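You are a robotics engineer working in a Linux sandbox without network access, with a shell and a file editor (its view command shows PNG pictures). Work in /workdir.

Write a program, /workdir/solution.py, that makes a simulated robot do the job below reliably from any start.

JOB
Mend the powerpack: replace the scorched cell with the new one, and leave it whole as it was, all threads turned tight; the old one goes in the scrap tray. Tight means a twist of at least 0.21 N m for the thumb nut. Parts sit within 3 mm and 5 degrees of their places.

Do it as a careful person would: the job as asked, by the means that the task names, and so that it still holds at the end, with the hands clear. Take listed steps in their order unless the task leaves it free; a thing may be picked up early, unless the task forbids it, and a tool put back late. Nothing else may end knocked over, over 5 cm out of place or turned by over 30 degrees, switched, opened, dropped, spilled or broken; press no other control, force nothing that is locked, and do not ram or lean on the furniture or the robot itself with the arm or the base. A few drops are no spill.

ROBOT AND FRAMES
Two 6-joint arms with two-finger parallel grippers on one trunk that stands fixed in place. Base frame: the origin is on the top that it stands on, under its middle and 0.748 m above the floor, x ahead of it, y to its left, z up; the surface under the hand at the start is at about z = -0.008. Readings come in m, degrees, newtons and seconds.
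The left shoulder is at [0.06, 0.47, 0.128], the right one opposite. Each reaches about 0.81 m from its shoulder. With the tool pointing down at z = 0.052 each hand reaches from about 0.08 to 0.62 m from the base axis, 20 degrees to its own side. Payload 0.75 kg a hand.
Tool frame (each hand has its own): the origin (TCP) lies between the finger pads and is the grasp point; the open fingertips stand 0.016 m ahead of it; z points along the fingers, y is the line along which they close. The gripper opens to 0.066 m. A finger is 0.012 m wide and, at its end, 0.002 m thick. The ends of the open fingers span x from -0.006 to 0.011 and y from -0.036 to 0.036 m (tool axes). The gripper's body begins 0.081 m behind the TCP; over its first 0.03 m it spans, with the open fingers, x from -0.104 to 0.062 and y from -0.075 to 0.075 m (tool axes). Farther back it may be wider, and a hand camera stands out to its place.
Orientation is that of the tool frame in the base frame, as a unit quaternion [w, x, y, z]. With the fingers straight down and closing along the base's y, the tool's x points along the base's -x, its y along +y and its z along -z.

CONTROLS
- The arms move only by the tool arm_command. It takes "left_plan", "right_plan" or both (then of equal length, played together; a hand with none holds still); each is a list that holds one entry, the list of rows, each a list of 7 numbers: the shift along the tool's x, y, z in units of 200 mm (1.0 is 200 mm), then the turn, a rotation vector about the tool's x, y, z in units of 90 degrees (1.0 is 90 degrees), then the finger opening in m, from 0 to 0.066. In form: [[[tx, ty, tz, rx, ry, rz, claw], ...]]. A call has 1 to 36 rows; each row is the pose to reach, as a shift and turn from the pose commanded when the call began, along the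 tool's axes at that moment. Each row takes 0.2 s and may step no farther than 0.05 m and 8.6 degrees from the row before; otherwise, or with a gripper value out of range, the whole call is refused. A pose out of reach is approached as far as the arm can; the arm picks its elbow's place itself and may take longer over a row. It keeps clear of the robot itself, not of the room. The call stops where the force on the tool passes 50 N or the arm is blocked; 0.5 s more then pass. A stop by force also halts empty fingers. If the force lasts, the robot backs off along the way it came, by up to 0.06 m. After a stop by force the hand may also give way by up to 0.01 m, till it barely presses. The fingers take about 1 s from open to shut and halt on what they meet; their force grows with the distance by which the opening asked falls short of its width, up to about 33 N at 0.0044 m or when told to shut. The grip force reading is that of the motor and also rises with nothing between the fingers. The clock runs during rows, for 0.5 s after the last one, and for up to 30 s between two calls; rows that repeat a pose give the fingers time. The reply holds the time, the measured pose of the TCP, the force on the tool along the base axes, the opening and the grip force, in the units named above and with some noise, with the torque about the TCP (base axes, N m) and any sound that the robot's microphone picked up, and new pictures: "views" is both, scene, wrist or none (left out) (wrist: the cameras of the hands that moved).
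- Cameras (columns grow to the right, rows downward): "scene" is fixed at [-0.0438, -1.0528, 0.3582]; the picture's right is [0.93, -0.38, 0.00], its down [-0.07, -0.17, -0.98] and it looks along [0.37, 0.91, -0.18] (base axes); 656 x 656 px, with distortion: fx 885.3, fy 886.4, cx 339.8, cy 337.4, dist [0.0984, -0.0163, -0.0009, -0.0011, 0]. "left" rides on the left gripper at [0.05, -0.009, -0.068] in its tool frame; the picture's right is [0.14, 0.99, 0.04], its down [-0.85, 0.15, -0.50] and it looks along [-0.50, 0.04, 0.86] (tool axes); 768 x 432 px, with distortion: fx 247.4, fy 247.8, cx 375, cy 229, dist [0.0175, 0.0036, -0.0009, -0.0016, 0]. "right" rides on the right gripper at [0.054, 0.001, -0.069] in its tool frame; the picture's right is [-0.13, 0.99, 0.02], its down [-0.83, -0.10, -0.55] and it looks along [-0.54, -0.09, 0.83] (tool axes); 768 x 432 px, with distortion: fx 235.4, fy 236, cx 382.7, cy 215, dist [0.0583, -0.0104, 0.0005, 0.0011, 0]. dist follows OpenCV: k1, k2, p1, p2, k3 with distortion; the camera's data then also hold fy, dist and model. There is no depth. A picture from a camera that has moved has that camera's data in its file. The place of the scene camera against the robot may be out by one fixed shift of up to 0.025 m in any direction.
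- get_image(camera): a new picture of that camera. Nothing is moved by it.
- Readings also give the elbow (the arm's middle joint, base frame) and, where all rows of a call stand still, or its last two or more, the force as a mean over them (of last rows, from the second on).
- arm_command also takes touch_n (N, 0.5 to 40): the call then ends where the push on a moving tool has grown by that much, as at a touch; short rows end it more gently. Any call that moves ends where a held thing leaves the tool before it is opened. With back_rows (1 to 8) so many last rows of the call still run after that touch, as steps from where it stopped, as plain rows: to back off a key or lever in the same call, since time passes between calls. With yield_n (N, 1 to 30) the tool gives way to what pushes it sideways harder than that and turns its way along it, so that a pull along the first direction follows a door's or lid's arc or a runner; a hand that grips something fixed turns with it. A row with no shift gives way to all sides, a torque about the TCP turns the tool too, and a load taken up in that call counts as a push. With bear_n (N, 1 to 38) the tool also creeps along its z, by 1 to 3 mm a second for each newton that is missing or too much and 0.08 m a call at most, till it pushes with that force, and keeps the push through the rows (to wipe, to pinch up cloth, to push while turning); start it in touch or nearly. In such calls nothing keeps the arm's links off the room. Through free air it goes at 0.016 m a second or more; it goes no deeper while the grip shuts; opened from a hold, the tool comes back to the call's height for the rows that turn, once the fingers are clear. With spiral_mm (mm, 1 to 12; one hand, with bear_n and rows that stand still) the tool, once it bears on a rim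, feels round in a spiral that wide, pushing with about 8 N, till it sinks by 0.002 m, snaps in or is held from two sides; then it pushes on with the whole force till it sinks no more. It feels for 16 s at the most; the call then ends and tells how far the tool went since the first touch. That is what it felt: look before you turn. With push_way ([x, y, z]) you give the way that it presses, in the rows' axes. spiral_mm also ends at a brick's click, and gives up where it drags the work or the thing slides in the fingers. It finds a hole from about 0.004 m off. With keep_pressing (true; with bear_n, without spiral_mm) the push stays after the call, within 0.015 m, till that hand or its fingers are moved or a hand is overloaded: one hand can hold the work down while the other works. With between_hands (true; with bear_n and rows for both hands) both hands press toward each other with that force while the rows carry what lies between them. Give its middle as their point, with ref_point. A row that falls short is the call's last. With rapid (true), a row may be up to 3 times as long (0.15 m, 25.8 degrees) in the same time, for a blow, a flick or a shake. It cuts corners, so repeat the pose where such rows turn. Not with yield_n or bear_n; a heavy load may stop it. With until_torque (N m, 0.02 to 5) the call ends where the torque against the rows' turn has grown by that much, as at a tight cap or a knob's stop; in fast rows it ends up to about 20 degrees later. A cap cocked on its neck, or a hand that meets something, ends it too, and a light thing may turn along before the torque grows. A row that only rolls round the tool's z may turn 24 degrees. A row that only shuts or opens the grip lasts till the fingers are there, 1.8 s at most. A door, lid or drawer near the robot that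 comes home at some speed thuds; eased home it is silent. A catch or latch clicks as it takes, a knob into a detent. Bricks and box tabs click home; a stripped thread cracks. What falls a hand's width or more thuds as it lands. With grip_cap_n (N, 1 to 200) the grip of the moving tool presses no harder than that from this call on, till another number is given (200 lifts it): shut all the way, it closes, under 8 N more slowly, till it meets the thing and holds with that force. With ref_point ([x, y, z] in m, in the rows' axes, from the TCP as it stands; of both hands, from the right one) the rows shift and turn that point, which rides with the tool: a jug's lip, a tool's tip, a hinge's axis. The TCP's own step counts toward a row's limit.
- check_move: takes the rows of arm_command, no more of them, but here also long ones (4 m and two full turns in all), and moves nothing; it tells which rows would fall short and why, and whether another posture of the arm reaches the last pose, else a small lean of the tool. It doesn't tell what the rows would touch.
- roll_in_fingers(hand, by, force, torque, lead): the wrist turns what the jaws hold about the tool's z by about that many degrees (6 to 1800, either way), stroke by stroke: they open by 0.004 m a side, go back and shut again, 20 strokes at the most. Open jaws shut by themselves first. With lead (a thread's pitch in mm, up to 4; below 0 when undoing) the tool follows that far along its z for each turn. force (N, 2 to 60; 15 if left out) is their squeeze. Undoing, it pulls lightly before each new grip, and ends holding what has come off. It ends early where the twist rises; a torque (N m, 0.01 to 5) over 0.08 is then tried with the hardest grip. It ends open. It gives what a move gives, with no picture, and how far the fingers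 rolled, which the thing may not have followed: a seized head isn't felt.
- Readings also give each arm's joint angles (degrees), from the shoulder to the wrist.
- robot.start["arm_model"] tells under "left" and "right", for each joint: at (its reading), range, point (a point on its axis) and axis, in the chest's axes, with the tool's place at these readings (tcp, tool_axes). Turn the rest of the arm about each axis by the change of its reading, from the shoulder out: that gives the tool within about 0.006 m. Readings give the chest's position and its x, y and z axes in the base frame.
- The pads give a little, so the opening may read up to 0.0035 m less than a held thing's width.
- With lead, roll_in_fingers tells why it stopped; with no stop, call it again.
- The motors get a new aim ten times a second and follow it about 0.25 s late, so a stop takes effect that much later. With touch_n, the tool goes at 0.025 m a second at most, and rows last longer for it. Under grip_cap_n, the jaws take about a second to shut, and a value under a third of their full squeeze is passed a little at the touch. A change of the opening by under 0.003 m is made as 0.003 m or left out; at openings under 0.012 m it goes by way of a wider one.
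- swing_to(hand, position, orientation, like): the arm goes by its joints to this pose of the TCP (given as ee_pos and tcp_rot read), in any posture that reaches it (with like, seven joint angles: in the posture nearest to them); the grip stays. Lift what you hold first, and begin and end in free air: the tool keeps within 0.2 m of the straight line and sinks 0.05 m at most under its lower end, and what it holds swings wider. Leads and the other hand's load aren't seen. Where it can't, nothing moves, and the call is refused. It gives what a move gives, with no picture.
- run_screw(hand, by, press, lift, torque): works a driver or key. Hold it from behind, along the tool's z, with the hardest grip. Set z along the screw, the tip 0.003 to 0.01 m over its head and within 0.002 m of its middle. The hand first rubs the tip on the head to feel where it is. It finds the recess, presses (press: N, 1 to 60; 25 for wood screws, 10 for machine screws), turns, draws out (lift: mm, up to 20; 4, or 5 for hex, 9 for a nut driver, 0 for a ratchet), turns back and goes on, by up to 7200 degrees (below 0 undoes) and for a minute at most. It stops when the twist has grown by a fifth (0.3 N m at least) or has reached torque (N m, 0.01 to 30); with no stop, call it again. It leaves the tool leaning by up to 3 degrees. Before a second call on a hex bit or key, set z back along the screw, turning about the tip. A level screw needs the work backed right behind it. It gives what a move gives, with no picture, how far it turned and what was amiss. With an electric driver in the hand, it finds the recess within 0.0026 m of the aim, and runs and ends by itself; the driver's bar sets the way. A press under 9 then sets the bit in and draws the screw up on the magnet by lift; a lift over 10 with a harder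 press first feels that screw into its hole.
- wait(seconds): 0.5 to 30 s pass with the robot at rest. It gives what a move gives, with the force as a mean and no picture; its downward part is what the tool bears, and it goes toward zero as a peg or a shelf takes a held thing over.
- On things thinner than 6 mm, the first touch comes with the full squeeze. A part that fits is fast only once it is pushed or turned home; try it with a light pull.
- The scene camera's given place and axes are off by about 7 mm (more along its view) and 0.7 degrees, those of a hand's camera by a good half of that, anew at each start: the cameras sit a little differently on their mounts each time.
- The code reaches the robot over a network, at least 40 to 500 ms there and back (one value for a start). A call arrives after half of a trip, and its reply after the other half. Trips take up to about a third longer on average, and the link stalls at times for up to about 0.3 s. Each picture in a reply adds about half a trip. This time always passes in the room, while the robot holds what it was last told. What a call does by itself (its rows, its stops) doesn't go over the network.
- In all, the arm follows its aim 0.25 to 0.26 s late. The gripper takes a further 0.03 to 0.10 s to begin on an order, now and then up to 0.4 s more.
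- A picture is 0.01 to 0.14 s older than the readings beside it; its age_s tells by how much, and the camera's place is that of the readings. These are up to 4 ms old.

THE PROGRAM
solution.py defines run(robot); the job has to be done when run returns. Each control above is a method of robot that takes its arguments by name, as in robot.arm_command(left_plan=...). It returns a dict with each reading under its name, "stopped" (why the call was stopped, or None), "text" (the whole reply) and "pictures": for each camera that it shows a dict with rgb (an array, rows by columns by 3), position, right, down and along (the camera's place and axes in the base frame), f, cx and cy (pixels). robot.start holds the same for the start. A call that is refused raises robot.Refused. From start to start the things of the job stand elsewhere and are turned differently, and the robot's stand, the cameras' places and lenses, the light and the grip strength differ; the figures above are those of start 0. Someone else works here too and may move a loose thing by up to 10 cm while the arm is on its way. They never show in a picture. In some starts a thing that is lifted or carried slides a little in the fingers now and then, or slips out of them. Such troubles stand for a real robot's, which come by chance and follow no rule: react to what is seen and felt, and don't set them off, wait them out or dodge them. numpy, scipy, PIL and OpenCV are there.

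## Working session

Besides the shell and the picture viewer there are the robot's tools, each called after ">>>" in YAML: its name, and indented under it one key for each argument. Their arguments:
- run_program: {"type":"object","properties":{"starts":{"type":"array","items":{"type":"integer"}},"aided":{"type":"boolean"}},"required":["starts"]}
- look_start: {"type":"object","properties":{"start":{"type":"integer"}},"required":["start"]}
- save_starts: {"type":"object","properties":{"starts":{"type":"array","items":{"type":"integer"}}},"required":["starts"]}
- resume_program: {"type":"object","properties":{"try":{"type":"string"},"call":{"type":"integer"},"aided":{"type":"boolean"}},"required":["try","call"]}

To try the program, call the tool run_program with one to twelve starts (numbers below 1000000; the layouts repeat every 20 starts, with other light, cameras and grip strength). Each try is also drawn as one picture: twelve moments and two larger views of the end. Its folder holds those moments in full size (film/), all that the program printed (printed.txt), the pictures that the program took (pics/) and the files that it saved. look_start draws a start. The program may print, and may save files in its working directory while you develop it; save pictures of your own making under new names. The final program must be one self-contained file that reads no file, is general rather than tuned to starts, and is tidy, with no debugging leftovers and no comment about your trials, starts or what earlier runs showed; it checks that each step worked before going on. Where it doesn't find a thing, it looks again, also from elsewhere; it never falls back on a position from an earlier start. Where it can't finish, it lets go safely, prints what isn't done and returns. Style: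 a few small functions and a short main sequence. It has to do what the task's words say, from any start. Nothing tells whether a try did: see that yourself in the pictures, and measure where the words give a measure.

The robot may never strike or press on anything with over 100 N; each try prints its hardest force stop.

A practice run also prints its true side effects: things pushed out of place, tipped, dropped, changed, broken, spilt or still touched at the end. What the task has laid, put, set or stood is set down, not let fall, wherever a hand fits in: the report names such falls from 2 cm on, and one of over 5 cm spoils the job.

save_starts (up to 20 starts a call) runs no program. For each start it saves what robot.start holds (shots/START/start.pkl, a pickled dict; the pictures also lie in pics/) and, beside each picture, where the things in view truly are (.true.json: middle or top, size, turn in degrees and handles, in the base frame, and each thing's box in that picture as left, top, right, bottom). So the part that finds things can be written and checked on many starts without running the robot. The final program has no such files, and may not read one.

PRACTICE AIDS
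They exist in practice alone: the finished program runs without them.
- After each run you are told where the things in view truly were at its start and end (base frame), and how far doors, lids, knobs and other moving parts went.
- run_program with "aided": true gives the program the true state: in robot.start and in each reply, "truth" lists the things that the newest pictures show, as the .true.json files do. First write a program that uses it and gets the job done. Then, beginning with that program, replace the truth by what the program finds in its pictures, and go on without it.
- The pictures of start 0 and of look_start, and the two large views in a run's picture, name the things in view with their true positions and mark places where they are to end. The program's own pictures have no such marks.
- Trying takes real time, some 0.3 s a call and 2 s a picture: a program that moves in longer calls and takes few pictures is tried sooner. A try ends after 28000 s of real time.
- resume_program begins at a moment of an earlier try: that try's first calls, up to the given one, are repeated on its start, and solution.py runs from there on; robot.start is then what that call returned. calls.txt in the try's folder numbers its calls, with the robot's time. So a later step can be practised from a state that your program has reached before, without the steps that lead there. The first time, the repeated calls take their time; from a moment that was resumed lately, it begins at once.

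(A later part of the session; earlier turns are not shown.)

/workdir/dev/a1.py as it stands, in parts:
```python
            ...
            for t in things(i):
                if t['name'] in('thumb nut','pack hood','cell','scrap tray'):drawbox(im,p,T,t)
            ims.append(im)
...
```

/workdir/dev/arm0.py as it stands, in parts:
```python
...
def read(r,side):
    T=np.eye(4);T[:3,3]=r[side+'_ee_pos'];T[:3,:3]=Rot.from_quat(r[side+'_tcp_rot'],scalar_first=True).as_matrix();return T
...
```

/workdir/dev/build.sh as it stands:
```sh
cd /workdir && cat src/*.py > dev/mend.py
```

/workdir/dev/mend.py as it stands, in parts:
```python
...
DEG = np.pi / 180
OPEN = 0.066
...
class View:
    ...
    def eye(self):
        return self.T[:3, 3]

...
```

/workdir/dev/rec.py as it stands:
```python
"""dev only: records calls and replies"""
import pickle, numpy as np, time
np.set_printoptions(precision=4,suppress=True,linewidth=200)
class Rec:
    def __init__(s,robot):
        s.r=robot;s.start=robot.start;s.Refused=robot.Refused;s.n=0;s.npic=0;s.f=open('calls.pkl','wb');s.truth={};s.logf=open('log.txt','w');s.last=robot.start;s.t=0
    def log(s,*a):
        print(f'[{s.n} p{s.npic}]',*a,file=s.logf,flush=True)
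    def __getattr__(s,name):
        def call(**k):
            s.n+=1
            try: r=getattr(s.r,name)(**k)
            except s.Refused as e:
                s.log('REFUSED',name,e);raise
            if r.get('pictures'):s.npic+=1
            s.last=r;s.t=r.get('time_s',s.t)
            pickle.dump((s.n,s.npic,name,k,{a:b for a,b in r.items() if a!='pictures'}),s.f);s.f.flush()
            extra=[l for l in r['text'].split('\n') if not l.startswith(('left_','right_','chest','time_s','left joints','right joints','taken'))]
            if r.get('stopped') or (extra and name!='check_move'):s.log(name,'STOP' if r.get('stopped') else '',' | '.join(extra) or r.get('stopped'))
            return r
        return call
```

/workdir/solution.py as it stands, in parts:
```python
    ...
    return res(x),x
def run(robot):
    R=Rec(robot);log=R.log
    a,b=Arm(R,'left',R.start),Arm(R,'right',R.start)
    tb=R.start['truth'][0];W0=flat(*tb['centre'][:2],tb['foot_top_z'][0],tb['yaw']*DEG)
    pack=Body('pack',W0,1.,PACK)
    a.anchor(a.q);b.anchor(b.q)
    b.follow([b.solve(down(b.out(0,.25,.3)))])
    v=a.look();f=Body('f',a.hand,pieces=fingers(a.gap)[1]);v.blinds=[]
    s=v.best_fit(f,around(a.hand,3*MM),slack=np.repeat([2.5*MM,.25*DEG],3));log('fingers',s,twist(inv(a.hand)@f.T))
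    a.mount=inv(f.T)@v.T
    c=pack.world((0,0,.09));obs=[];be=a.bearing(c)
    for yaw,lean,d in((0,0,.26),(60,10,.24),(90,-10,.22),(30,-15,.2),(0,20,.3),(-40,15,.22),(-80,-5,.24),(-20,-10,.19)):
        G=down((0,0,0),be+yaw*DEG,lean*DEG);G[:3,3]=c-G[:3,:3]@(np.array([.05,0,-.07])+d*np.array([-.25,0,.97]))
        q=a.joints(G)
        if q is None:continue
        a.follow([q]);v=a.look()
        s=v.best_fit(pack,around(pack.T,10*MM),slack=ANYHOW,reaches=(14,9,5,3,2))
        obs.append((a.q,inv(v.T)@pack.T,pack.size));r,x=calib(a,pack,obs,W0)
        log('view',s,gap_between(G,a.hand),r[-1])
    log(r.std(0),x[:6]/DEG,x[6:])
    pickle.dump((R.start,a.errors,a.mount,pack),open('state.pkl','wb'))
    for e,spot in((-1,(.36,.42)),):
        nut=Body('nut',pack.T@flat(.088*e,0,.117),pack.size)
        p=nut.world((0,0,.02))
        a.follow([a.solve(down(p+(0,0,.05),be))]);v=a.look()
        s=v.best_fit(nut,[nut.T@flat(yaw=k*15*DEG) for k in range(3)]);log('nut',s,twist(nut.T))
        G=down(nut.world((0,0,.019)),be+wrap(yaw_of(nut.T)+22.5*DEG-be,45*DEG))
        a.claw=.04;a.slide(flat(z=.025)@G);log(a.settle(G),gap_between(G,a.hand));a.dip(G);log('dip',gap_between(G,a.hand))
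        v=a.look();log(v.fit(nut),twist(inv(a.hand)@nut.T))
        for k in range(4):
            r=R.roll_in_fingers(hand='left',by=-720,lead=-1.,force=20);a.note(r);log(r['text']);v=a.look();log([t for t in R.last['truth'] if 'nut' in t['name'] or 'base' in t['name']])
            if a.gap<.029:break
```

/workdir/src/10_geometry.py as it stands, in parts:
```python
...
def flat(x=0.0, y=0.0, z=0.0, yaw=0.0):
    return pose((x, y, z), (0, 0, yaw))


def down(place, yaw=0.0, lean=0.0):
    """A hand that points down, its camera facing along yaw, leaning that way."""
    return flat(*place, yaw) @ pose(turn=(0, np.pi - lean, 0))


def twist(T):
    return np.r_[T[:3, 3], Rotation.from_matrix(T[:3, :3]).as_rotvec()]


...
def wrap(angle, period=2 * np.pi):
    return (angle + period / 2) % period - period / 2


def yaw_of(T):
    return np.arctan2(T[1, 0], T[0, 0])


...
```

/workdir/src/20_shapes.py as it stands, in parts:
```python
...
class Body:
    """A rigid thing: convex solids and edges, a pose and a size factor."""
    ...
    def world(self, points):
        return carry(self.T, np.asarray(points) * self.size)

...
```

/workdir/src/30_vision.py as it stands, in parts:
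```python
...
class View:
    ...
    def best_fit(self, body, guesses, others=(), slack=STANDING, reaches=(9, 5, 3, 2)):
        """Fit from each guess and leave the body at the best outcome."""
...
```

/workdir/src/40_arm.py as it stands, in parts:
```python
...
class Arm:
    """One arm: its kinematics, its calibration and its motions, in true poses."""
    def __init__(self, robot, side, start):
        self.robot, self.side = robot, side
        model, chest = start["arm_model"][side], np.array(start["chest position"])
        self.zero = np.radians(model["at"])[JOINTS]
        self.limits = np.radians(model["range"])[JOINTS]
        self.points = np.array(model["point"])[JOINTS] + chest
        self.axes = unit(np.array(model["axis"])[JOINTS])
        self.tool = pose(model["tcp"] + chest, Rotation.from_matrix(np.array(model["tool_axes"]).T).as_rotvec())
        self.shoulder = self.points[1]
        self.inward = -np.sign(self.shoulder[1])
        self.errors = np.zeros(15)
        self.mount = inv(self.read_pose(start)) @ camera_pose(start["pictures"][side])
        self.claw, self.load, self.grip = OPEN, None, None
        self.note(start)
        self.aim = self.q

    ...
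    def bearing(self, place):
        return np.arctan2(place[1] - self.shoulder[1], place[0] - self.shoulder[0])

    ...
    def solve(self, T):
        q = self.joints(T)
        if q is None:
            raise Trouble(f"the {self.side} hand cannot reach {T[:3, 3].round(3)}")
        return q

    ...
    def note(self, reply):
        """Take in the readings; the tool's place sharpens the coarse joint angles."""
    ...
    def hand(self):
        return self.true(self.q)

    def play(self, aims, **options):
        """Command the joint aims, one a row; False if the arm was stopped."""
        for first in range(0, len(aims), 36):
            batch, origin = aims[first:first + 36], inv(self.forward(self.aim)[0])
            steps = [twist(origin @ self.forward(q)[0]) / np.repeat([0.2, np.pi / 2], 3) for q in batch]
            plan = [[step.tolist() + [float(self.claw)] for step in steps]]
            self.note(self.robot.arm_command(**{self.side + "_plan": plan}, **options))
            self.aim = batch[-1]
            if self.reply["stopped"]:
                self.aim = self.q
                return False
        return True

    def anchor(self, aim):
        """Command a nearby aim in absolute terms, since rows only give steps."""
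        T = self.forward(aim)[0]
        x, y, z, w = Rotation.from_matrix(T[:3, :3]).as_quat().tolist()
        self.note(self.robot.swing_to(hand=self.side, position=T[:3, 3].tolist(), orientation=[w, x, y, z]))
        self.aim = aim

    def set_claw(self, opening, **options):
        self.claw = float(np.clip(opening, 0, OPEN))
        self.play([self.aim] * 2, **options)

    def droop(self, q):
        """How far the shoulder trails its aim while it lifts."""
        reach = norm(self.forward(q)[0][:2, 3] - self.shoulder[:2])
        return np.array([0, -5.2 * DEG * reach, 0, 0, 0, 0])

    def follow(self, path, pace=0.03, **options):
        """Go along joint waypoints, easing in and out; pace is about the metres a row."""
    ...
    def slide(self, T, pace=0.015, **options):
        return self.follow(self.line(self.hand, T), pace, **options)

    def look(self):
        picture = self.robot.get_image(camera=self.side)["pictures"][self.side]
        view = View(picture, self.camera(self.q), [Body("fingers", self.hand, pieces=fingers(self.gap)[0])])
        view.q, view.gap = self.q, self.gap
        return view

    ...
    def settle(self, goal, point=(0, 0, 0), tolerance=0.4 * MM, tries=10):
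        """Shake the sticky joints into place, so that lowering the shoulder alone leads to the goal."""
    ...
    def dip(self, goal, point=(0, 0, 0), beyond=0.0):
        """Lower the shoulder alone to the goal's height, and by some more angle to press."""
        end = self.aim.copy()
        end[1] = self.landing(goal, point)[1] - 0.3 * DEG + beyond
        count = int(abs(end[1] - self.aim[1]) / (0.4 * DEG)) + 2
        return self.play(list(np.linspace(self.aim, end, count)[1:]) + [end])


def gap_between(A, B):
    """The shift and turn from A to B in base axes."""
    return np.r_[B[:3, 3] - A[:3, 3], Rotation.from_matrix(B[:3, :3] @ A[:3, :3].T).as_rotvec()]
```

View /tmp/a.png

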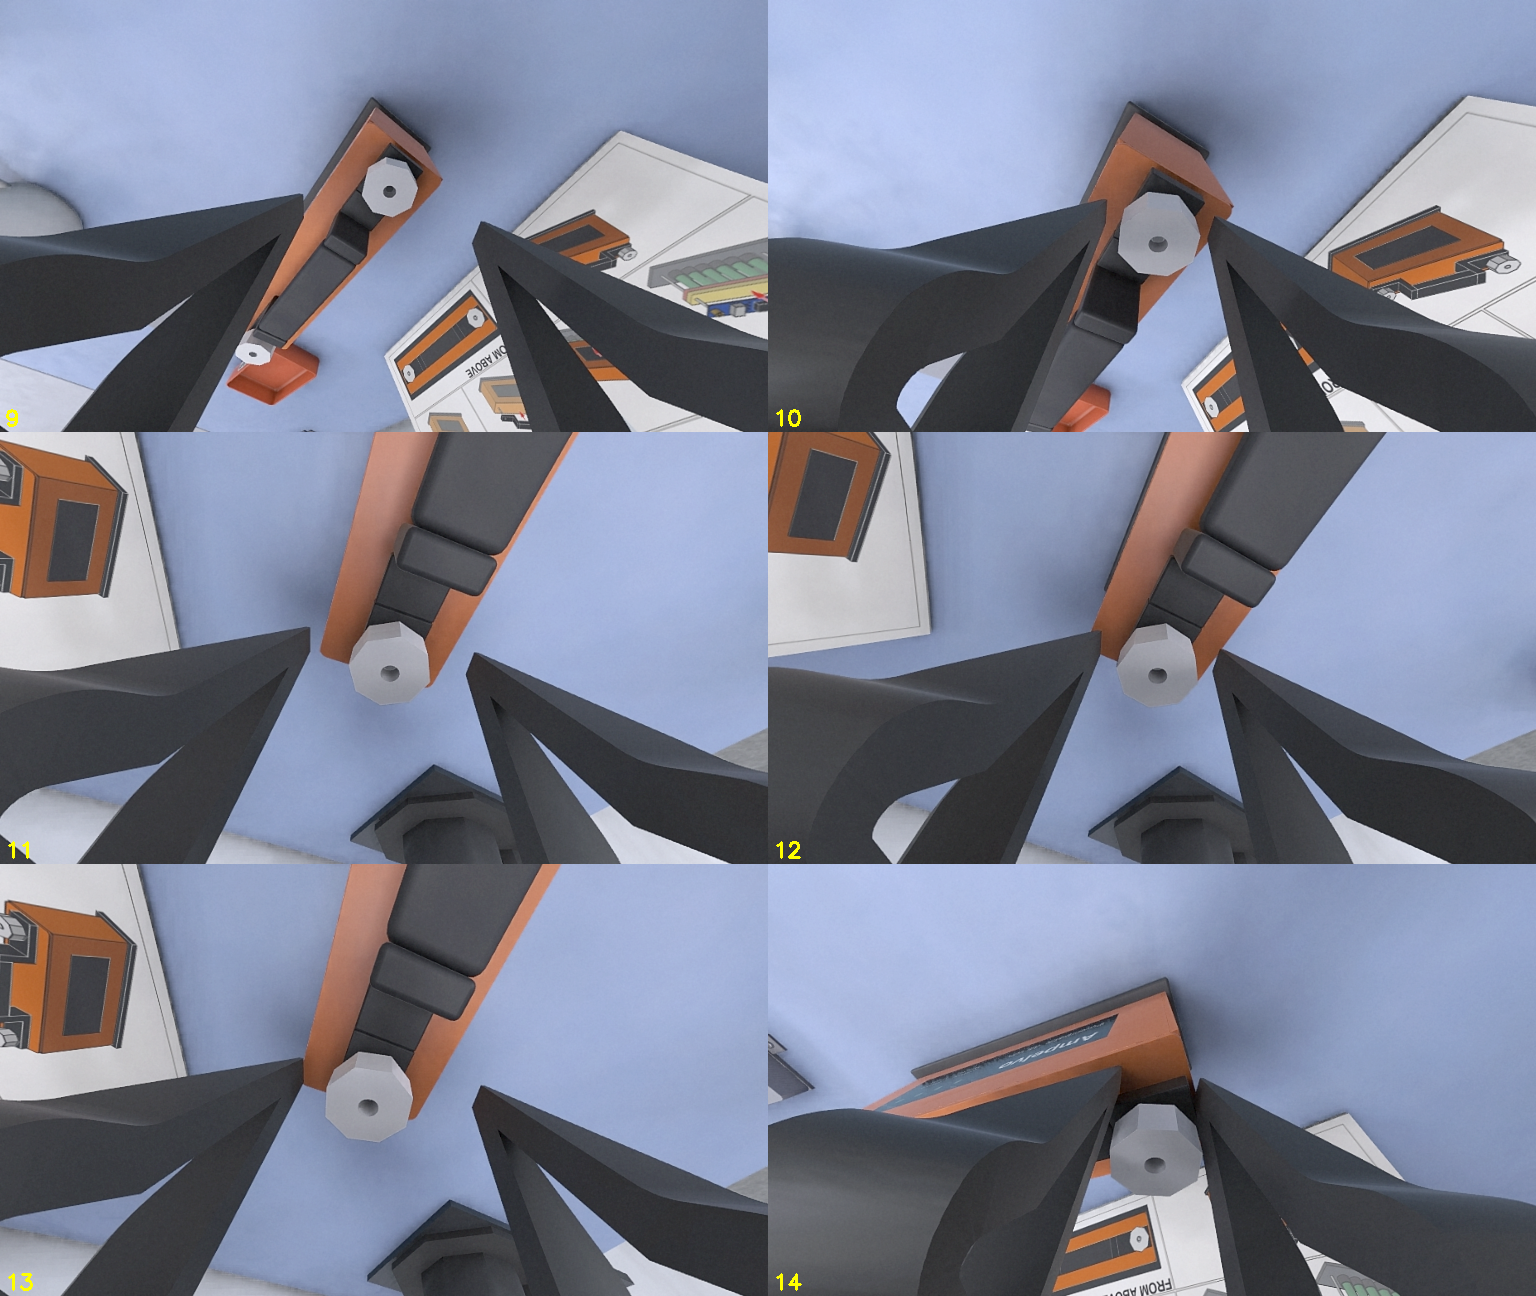

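```bash
cd /workdir; python3 - <<'EOF'
p='src/40_arm.py';s=open(p).read()
s=s.replace('''        self.shoulder = self.points[1]
''','''        self.points[5], self.axes[5] = self.tool[:3, 3], self.tool[:3, 2] * np.sign(self.axes[5] @ self.tool[:3, 2])
        self.shoulder = self.points[1]
''')
s=s.replace('''    def play(self, aims, **options):
        """Command the joint aims, one a row; False if the arm was stopped."""
''','''    def play(self, aims, claws=None, **options):
        """Command the joint aims, one a row; False if the arm was stopped."""
        claws = np.clip(claws or [self.claw] * len(aims), 0, OPEN).tolist()
        self.claw = claws[-1]
''')
s=s.replace("plan = [[step.tolist() + [float(self.claw)] for step in steps]]","plan = [[step.tolist() + [claw] for step, claw in zip(steps, claws[first:])]]")
open(p,'w').write(s)
s=open('solution.py').read()
s=s[:s.index('def run')]+'''def run(robot):
    R=Rec(robot);log=R.log
    st,err,mount,pack=pickle.load(open('/workdir/runs/008_start0/state.pkl','rb'))
    a=Arm(R,'left',st);a.errors=err;a.mount=mount;a.note(R.start);a.anchor(a.q)
    be=a.bearing(pack.T[:3,3])
    def tr(*n): return [(t['name'],t['centre'],t['yaw'],t['tilt']) for t in R.last['truth'] if any(k in t['name'] for k in n)]
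    for e,spot in((-1,(.36,.42)),(1,(.36,.5))):
        nut=Body('nut',pack.T@flat(.088*e,0,.117),pack.size)
        p=nut.world((0,0,.02));be=a.bearing(p)+155*DEG
        a.claw=.036
        a.follow([a.solve(down(p+(0,0,.05),be))]);v=a.look()
        s=v.best_fit(nut,[nut.T@flat(yaw=k*15*DEG) for k in range(3)]);log('nut',s,twist(nut.T))
        be-=10*DEG
        G=down(nut.world((0,0,.019)),be+wrap(yaw_of(nut.T)+22.5*DEG-be,45*DEG)+45*DEG)
        a.follow([a.solve(flat(z=.04)@G)])
        a.slide(flat(z=.025)@G);log(a.settle(G),gap_between(G,a.hand));a.dip(G);log('dip',gap_between(G,a.hand),a.q/DEG)
        start=a.aim.copy();start[1]=a.q[1];r6=np.eye(6)[5]*-a.inward;span=315*DEG if abs(start[5]+r6[5]*315*DEG)<170*DEG else 270*DEG
        for k in range(18):
            z=a.hand[2,3];start[1]=a.q[1]
            mid=start+a.droop(a.q)*.55;pull=start+a.droop(a.q)*1.5
            t0=time.time()
            a.play([mid,mid,pull]+[pull+r6*x for x in np.linspace(0,span,15)[1:]]+[pull+r6*span],[a.claw]+[0]*17)
            log(k,'rose',round((a.hand[2,3]-z)*1000,1),'gap',a.gap,a.reply['left_wrist_force'],a.reply['left_wrist_torque'],(a.aim-a.q)/DEG)
            if a.hand[2,3]-z>.004:break
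            mid[1]=a.q[1]+a.droop(a.q)[1]*.55
            a.play([mid+r6*span]*3+[mid+r6*x for x in np.linspace(span,0,15)[1:]],[0,0]+[.036]*15)
            v=a.look();s=v.best_fit(nut,[nut.T@flat(yaw=k*15*DEG) for k in range(3)]);log('   ',round(s,2),twist(inv(a.hand)@nut.T)[:3]*1000,nut.T[2,3].round(4),tr('nut','base'),round(time.time()-t0,1))
        a.slide(flat(z=.04)@a.hand);a.look();log(tr('nut'))
        G=down((*spot,pack.T[2,3]+.019),a.bearing(spot));a.follow([a.solve(flat(z=.15)@G)]);a.slide(flat(z=.015)@G);a.dip(G,beyond=1*DEG);log(gap_between(G,a.hand));a.set_claw(.04);a.slide(flat(z=.16)@G);a.look();log(tr('nut'))
'''
open('solution.py','w').write(s)
EOF
sh dev/build.sh
```

```text
(no output)
```

>>> resume_program:
  try: "008_start0"
  call: 18
  aided: true

```text
start 0: the program crashed; ended at 154 s after 39 calls; force stops 0; side effects: none; picture: runs/009_start0/film.png
truly, at the start (base frame, m): powerpack base middle [0.36, 0.121, 0.056], turned -78.0 degrees; cell middle [0.404, -0.053, 0.024], turned 66.0 degrees; pack hood middle [0.36, 0.121, 0.051], turned -78.0 degrees; carrying handle middle [0.36, 0.121, 0.118], turned -78.0 degrees; thumb nut middle [0.341, 0.207, 0.117], turned -78.0 degrees; thumb nut middle [0.379, 0.035, 0.117], turned -78.0 degrees; pack scrap top [0.503, -0.176, -0.005], turned -84.0 degrees; mug middle [0.134, -0.137, 0.039], turned 141.0 degrees; scrap tray middle [0.503, -0.176, 0.006], turned -84.0 degrees; leaflet middle [0.62, 0.21, 0.118], turned -72.0 degrees
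truly, at the end (base frame, m): powerpack base middle [0.359, 0.122, 0.056], turned -78.0 degrees; cell middle [0.404, -0.053, 0.024], turned 66.0 degrees; pack hood middle [0.359, 0.122, 0.051], turned -78.0 degrees; carrying handle middle [0.359, 0.122, 0.118], turned -78.0 degrees; thumb nut middle [0.354, 0.42, 0.0], turned -168.0 degrees; thumb nut middle [0.378, 0.036, 0.117], turned -78.0 degrees; pack scrap top [0.503, -0.176, -0.005], turned -84.0 degrees; scrap tray middle [0.503, -0.176, 0.006], turned -84.0 degrees; leaflet middle [0.62, 0.21, 0.118], turned -72.0 degrees; mug middle [0.134, -0.137, 0.039], turned 141.0 degrees
Traceback (most recent call last):
  File "solution.py", line 36, in run
    a.follow([a.solve(flat(z=.04)@G)])
              ~~~~~~~^^^^^^^^^^^^^^^
  File "/workdir/dev/mend.py", line 354, in solve
    raise Trouble(f"the {self.side} hand cannot reach {T[:3, 3].round(3)}")
mend.Trouble: the left hand cannot reach [0.378 0.036 0.168]
```

```bash
cd /workdir; cat runs/009*/log.txt | sed "s/'powerpack base', /B/; s/'thumb nut', /N/g; s/, /,/g" | cut -c1-200
```

```text
[3 p1] nut 0.7301858409316391 [ 0.3424  0.2072  0.1088  0.0039  0.0037 -0.5846]
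[8 p1] True [ 0.0002 -0.0002  0.0056 -0.0142 -0.0167  0.0001]
[9 p1] dip [ 0.     -0.0002  0.0029 -0.0095 -0.012   0.    ] [  43.0802    8.2924   98.4012   -1.7952   74.8167 -148.6668]
[10 p1] 0 rose 0.8 gap 0.0258 [8.9,-8.9,-6.1] [0.45,-0.28,-0.04] [-0.1882 -2.8286 -0.4227  0.36    0.1272  0.2572]
[12 p2]     0.48 [ 0.039   0.2445 21.8768] 0.1098 [(B[0.36,0.121,0.056],-78.0,0),(N[0.341,0.207,0.118],-123.0,0),(N[0.378,0.035,0.117],-78.0,0)] 15.3
[13 p2] 1 rose 0.9 gap 0.0258 [8.9,-8.1,-3.8] [0.76,-0.09,-0.07] [-0.0969 -2.8565 -0.3913  0.3353 -0.169   0.4345]
[15 p3]     0.49 [-0.7889 -0.7201 22.1553] 0.1107 [(B[0.36,0.122,0.056],-77.0,0),(N[0.341,0.207,0.119],-168.0,0),(N[0.379,0.036,0.117],-77.0,0)] 14.5
[16 p3] 2 rose 1.0 gap 0.0258 [8.7,-9.5,-7.0] [0.55,-0.2,-0.09] [-0.0916 -2.8292 -0.4161  0.2943  0.018   0.6771]
[18 p4]     0.51 [-1.0831 -0.6247 22.4991] 0.1116 [(B[0.36,0.122,0.056],-78.0,0),(N[0.341,0.208,0.12],146.0,0),(N[0.378,0.036,0.117],-78.0,0)] 15.3
[19 p4] 3 rose 0.9 gap 0.0258 [8.7,-9.3,-4.2] [0.49,-0.08,-0.08] [-0.1122 -2.802  -0.4804  0.3398 -0.0079  0.2937]
[21 p5]     0.51 [-1.0746 -1.5734 22.9043] 0.1124 [(B[0.359,0.122,0.056],-78.0,0),(N[0.34,0.208,0.121],102.0,0),(N[0.378,0.036,0.117],-78.0,0)] 13.2
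[22 p5] 4 rose 1.0 gap 0.0258 [8.2,-8.2,-2.6] [0.55,-0.08,-0.01] [-0.1646 -2.8071 -0.4961  0.3813  0.0026  0.3498]
[24 p6]     0.52 [-0.9235 -1.6396 23.3464] 0.1132 [(B[0.359,0.122,0.056],-78.0,0),(N[0.34,0.208,0.121],57.0,0),(N[0.378,0.036,0.117],-78.0,0)] 13.3
[25 p6] 5 rose 1.1 gap 0.0258 [8.6,-7.4,-2.2] [0.59,-0.14,-0.04] [ 0.0004 -2.8071 -0.5097  0.3103  0.1325  0.2339]
[27 p7]     0.47 [-0.0974 -1.8947 23.7489] 0.1142 [(B[0.359,0.122,0.056],-78.0,0),(N[0.341,0.208,0.122],11.0,0),(N[0.378,0.036,0.117],-78.0,0)] 12.2
[28 p7] 6 rose 5.5 gap 0.026 [3.1,-3.4,-1.7] [0.3,0.18,-0.03] [ 0.1668 -2.1817 -0.4857 -0.0677 -0.2093  0.3836]
[30 p8] [(N[0.339,0.21,0.164],-34.0,4),(N[0.378,0.036,0.117],-78.0,0)]
[33 p8] [-0.0024 -0.0001  0.0059  0.0044  0.0286 -0.003 ]
[36 p9] [(N[0.354,0.42,0.0],-168.0,0),(N[0.378,0.036,0.117],-78.0,0)]
[39 p10] nut 0.6536923658184501 [ 0.3783  0.036   0.1093  0.0035  0.0041 -1.3693]
```

```bash
cd /workdir && ls -R src dev | head -50 && cat src/10_geometry.py src/20_shapes.py
```

```text
dev:
__pycache__
a1.py
a2.py
a3.py
a4.py
a5.py
a6.py
a7.py
a8.py
arm0.py
build.sh
common.py
mend.py
rec.py
shapefit.py
show.py
vis0.py

dev/__pycache__:
arm0.cpython-313.pyc
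mend.cpython-313.pyc
rec.cpython-313.pyc

src:
10_geometry.py
20_shapes.py
30_vision.py
40_arm.py
"""Mend the powerpack: strip it down, swap the scorched cell and build it up again.

Things are found by fitting edge models to the hand cameras' pictures. Each arm
is first calibrated on the pack, as its readings are some degrees off.
Poses are 4x4 matrices in metres; shapes are given in millimetres.
"""
from itertools import product

import cv2
import numpy as np
from numpy.linalg import inv, norm
from scipy.optimize import least_squares
from scipy.spatial import ConvexHull
from scipy.spatial.transform import Rotation

MM = 0.001
DEG = np.pi / 180
OPEN = 0.066


class Trouble(Exception):
    """A step did not work out."""


# ---------------------------------------------------------------- geometry

def pose(place=(0, 0, 0), turn=(0, 0, 0)):
    T = np.eye(4)
    T[:3, :3] = cv2.Rodrigues(np.array(turn, float))[0]
    T[:3, 3] = place
    return T


def flat(x=0.0, y=0.0, z=0.0, yaw=0.0):
    return pose((x, y, z), (0, 0, yaw))


def down(place, yaw=0.0, lean=0.0):
    """A hand that points down, its camera facing along yaw, leaning that way."""
    return flat(*place, yaw) @ pose(turn=(0, np.pi - lean, 0))


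def twist(T):
    return np.r_[T[:3, 3], Rotation.from_matrix(T[:3, :3]).as_rotvec()]


def carry(T, points):
    return np.asarray(points) @ T[:3, :3].T + T[:3, 3]


def unit(v):
    return v / np.maximum(norm(v, axis=-1, keepdims=True), 1e-12)


def wrap(angle, period=2 * np.pi):
    return (angle + period / 2) % period - period / 2


def yaw_of(T):
    return np.arctan2(T[1, 0], T[0, 0])


def tilt_of(T):
    return np.arccos(np.clip(T[2, 2], -1, 1))


def level(T, z=None):
    return flat(T[0, 3], T[1, 3], T[2, 3] if z is None else z, yaw_of(T))


def between(A, B, share):
    step = twist(inv(A) @ B) * share
    return A @ pose(step[:3], step[3:])


# ---------------------------------------------------------------- shapes

def ring(radius, x=0.0, y=0.0, corners=24):
    a = np.arange(corners) * 2 * np.pi / corners
    return np.c_[x + radius * np.cos(a), y + radius * np.sin(a)]


def rect(length, width, x=0.0, y=0.0):
    return np.array([(1, 1), (-1, 1), (-1, -1), (1, -1)]) * (length / 2, width / 2) + (x, y)


def prism(outline, foot, top, creases=False):
    """A convex solid: its planes, and its edges (ends, both faces' normals, crease flag)."""
    n = len(outline)
    low, high = (np.c_[outline, np.full(n, z)] * MM for z in (foot, top))
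    up = np.tile((0, 0, 1.0), (n, 1))
    side = unit(np.cross(np.roll(low, -1, 0) - low, up))
    planes = np.r_[np.c_[side, (side * low).sum(1)], [(0, 0, 1, top * MM), (0, 0, -1, -foot * MM)]]
    flag = np.full(n, creases)
    return planes, np.r_[np.c_[high, np.roll(high, -1, 0), up, side, flag],
                         np.c_[low, np.roll(low, -1, 0), -up, side, flag],
                         np.c_[low, high, side, np.roll(side, 1, 0), flag & (n <= 8)]]


def mark(outline, z, facing=1.0):
    """An outline on a face, such as the rim of a hole."""
    points = np.c_[outline, np.full(len(outline), z)] * MM
    normal = np.tile((0, 0, facing), (len(outline), 1))
    return None, np.c_[points, np.roll(points, -1, 0), normal, normal, np.ones(len(outline))]


def hull(points):
    planes = np.unique(ConvexHull(np.array(points) * MM).equations.round(7), axis=0)
    return planes * (1, 1, 1, -1), np.zeros((0, 13))


def fingers(gap):
    """The fingers' bulk, with the outline of their tips as the hand's camera sees it."""
    bulk = ([(11, -1, 15.5), (-1, -1, 15.5), (11.5, 2.5, 15.5), (-1, 2.5, 15.5), (20, 20, -25),
             (20, 2.5, -25), (-32, 7, -75), (-32, 45, -75), (20, 45, -75), (20, 7, -75)],
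            [(20, 6, -22), (20, 22, -22), (27, 42, -36), (27, 8, -36), (30, 48, -75), (30, 7, -75),
             (-8, 48, -75), (-8, 10, -22)])
    lines = (((10.2, 0, 14.3), (0.2, 0, 14.3)), ((0.2, 0, 14.3), (-13.3, 3.6, -25)),
             ((10.2, 1.1, 14.3), (14.8, 10.7, -8)))
    both = [lambda p, side=side: (np.array(p) + (0, gap / 2 / MM, 0)) * (1, side, 1) for side in (1, -1)]
    edges = [np.r_[put(line).ravel() * MM, 1, 0, 0, 1, 0, 0, 1] for put in both for line in lines]
    return [hull(put(points)) for put in both for points in bulk], [(None, np.array(edges))]


STUD = 88.0
ENDS = (1, -1)
SHAPES = {
    "base": [prism(rect(219.5, 71.7), 0, 9.8)] + [prism(ring(3, STUD * e), 10, 129) for e in ENDS],
    "hood": [prism(rect(211.8, 55.8), 0, 99, True)] + [mark(ring(4, STUD * e), 99) for e in ENDS],
    "handle": [prism(rect(85, 23.3), 24.4, 33.4)]
              + [prism(rect(11.2, 23, 48.1 * e), 0, 33.7) for e in ENDS]
              + [prism(rect(50.2, 23.6, 78.8 * e), 0, 7.6) for e in ENDS],
    "nut": [prism(ring(14.6, corners=8), 0, 17, True), mark(ring(3), 17), mark(ring(3), 0, -1)],
    "cell": [prism(ring(9), 0, 65, True)],
}


class Body:
    """A rigid thing: convex solids and edges, a pose and a size factor."""

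    def __init__(self, kind, T, size=1.0, pieces=None):
        pieces = pieces or SHAPES[kind]
        self.kind, self.T, self.size = kind, T, size
        self.solids = [planes for planes, _ in pieces if planes is not None]
        self.edges = np.vstack([edges for _, edges in pieces])

    def local(self, points):
        return carry(inv(self.T), points) / self.size

    def world(self, points):
        return carry(self.T, np.asarray(points) * self.size)

    def hides(self, eye, points):
        """Which of the points lie behind this body as seen from the eye."""
        eye = self.local(eye)
        rays = self.local(points) - eye
        hidden = np.zeros(len(points), bool)
        for planes in self.solids:
            slope = rays @ planes[:, :3].T + 1e-15
            meets = (planes[:, 3] - 0.3 * MM - planes[:, :3] @ eye) / slope
            hidden |= np.where(slope < 0, meets, 0).max(1) < np.where(slope > 0, meets, 1).min(1)
        return hidden

    def outline(self, eye, spacing):
        """Points and directions, in its own frame, along the edges that face the eye."""
        eye, edges = self.local(eye), self.edges
        sight = eye - edges[:, :3]
        one, two = (sight * edges[:, 6:9]).sum(1) > 0, (sight * edges[:, 9:12]).sum(1) > 0
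        edges = edges[np.where(edges[:, 12] > 0, one | two, one ^ two)]
        lengths = norm(unit(edges[:, :3] - eye) - unit(edges[:, 3:6] - eye), axis=1)
        starts = np.r_[0, np.cumsum(lengths)]
        along = np.arange(spacing / 2, starts[-1], spacing)
        k = np.searchsorted(starts, along) - 1
        spans = edges[k, 3:6] - edges[k, :3]
        return edges[k, :3] + spans * ((along - starts[k]) / lengths[k])[:, None], unit(spans)
```

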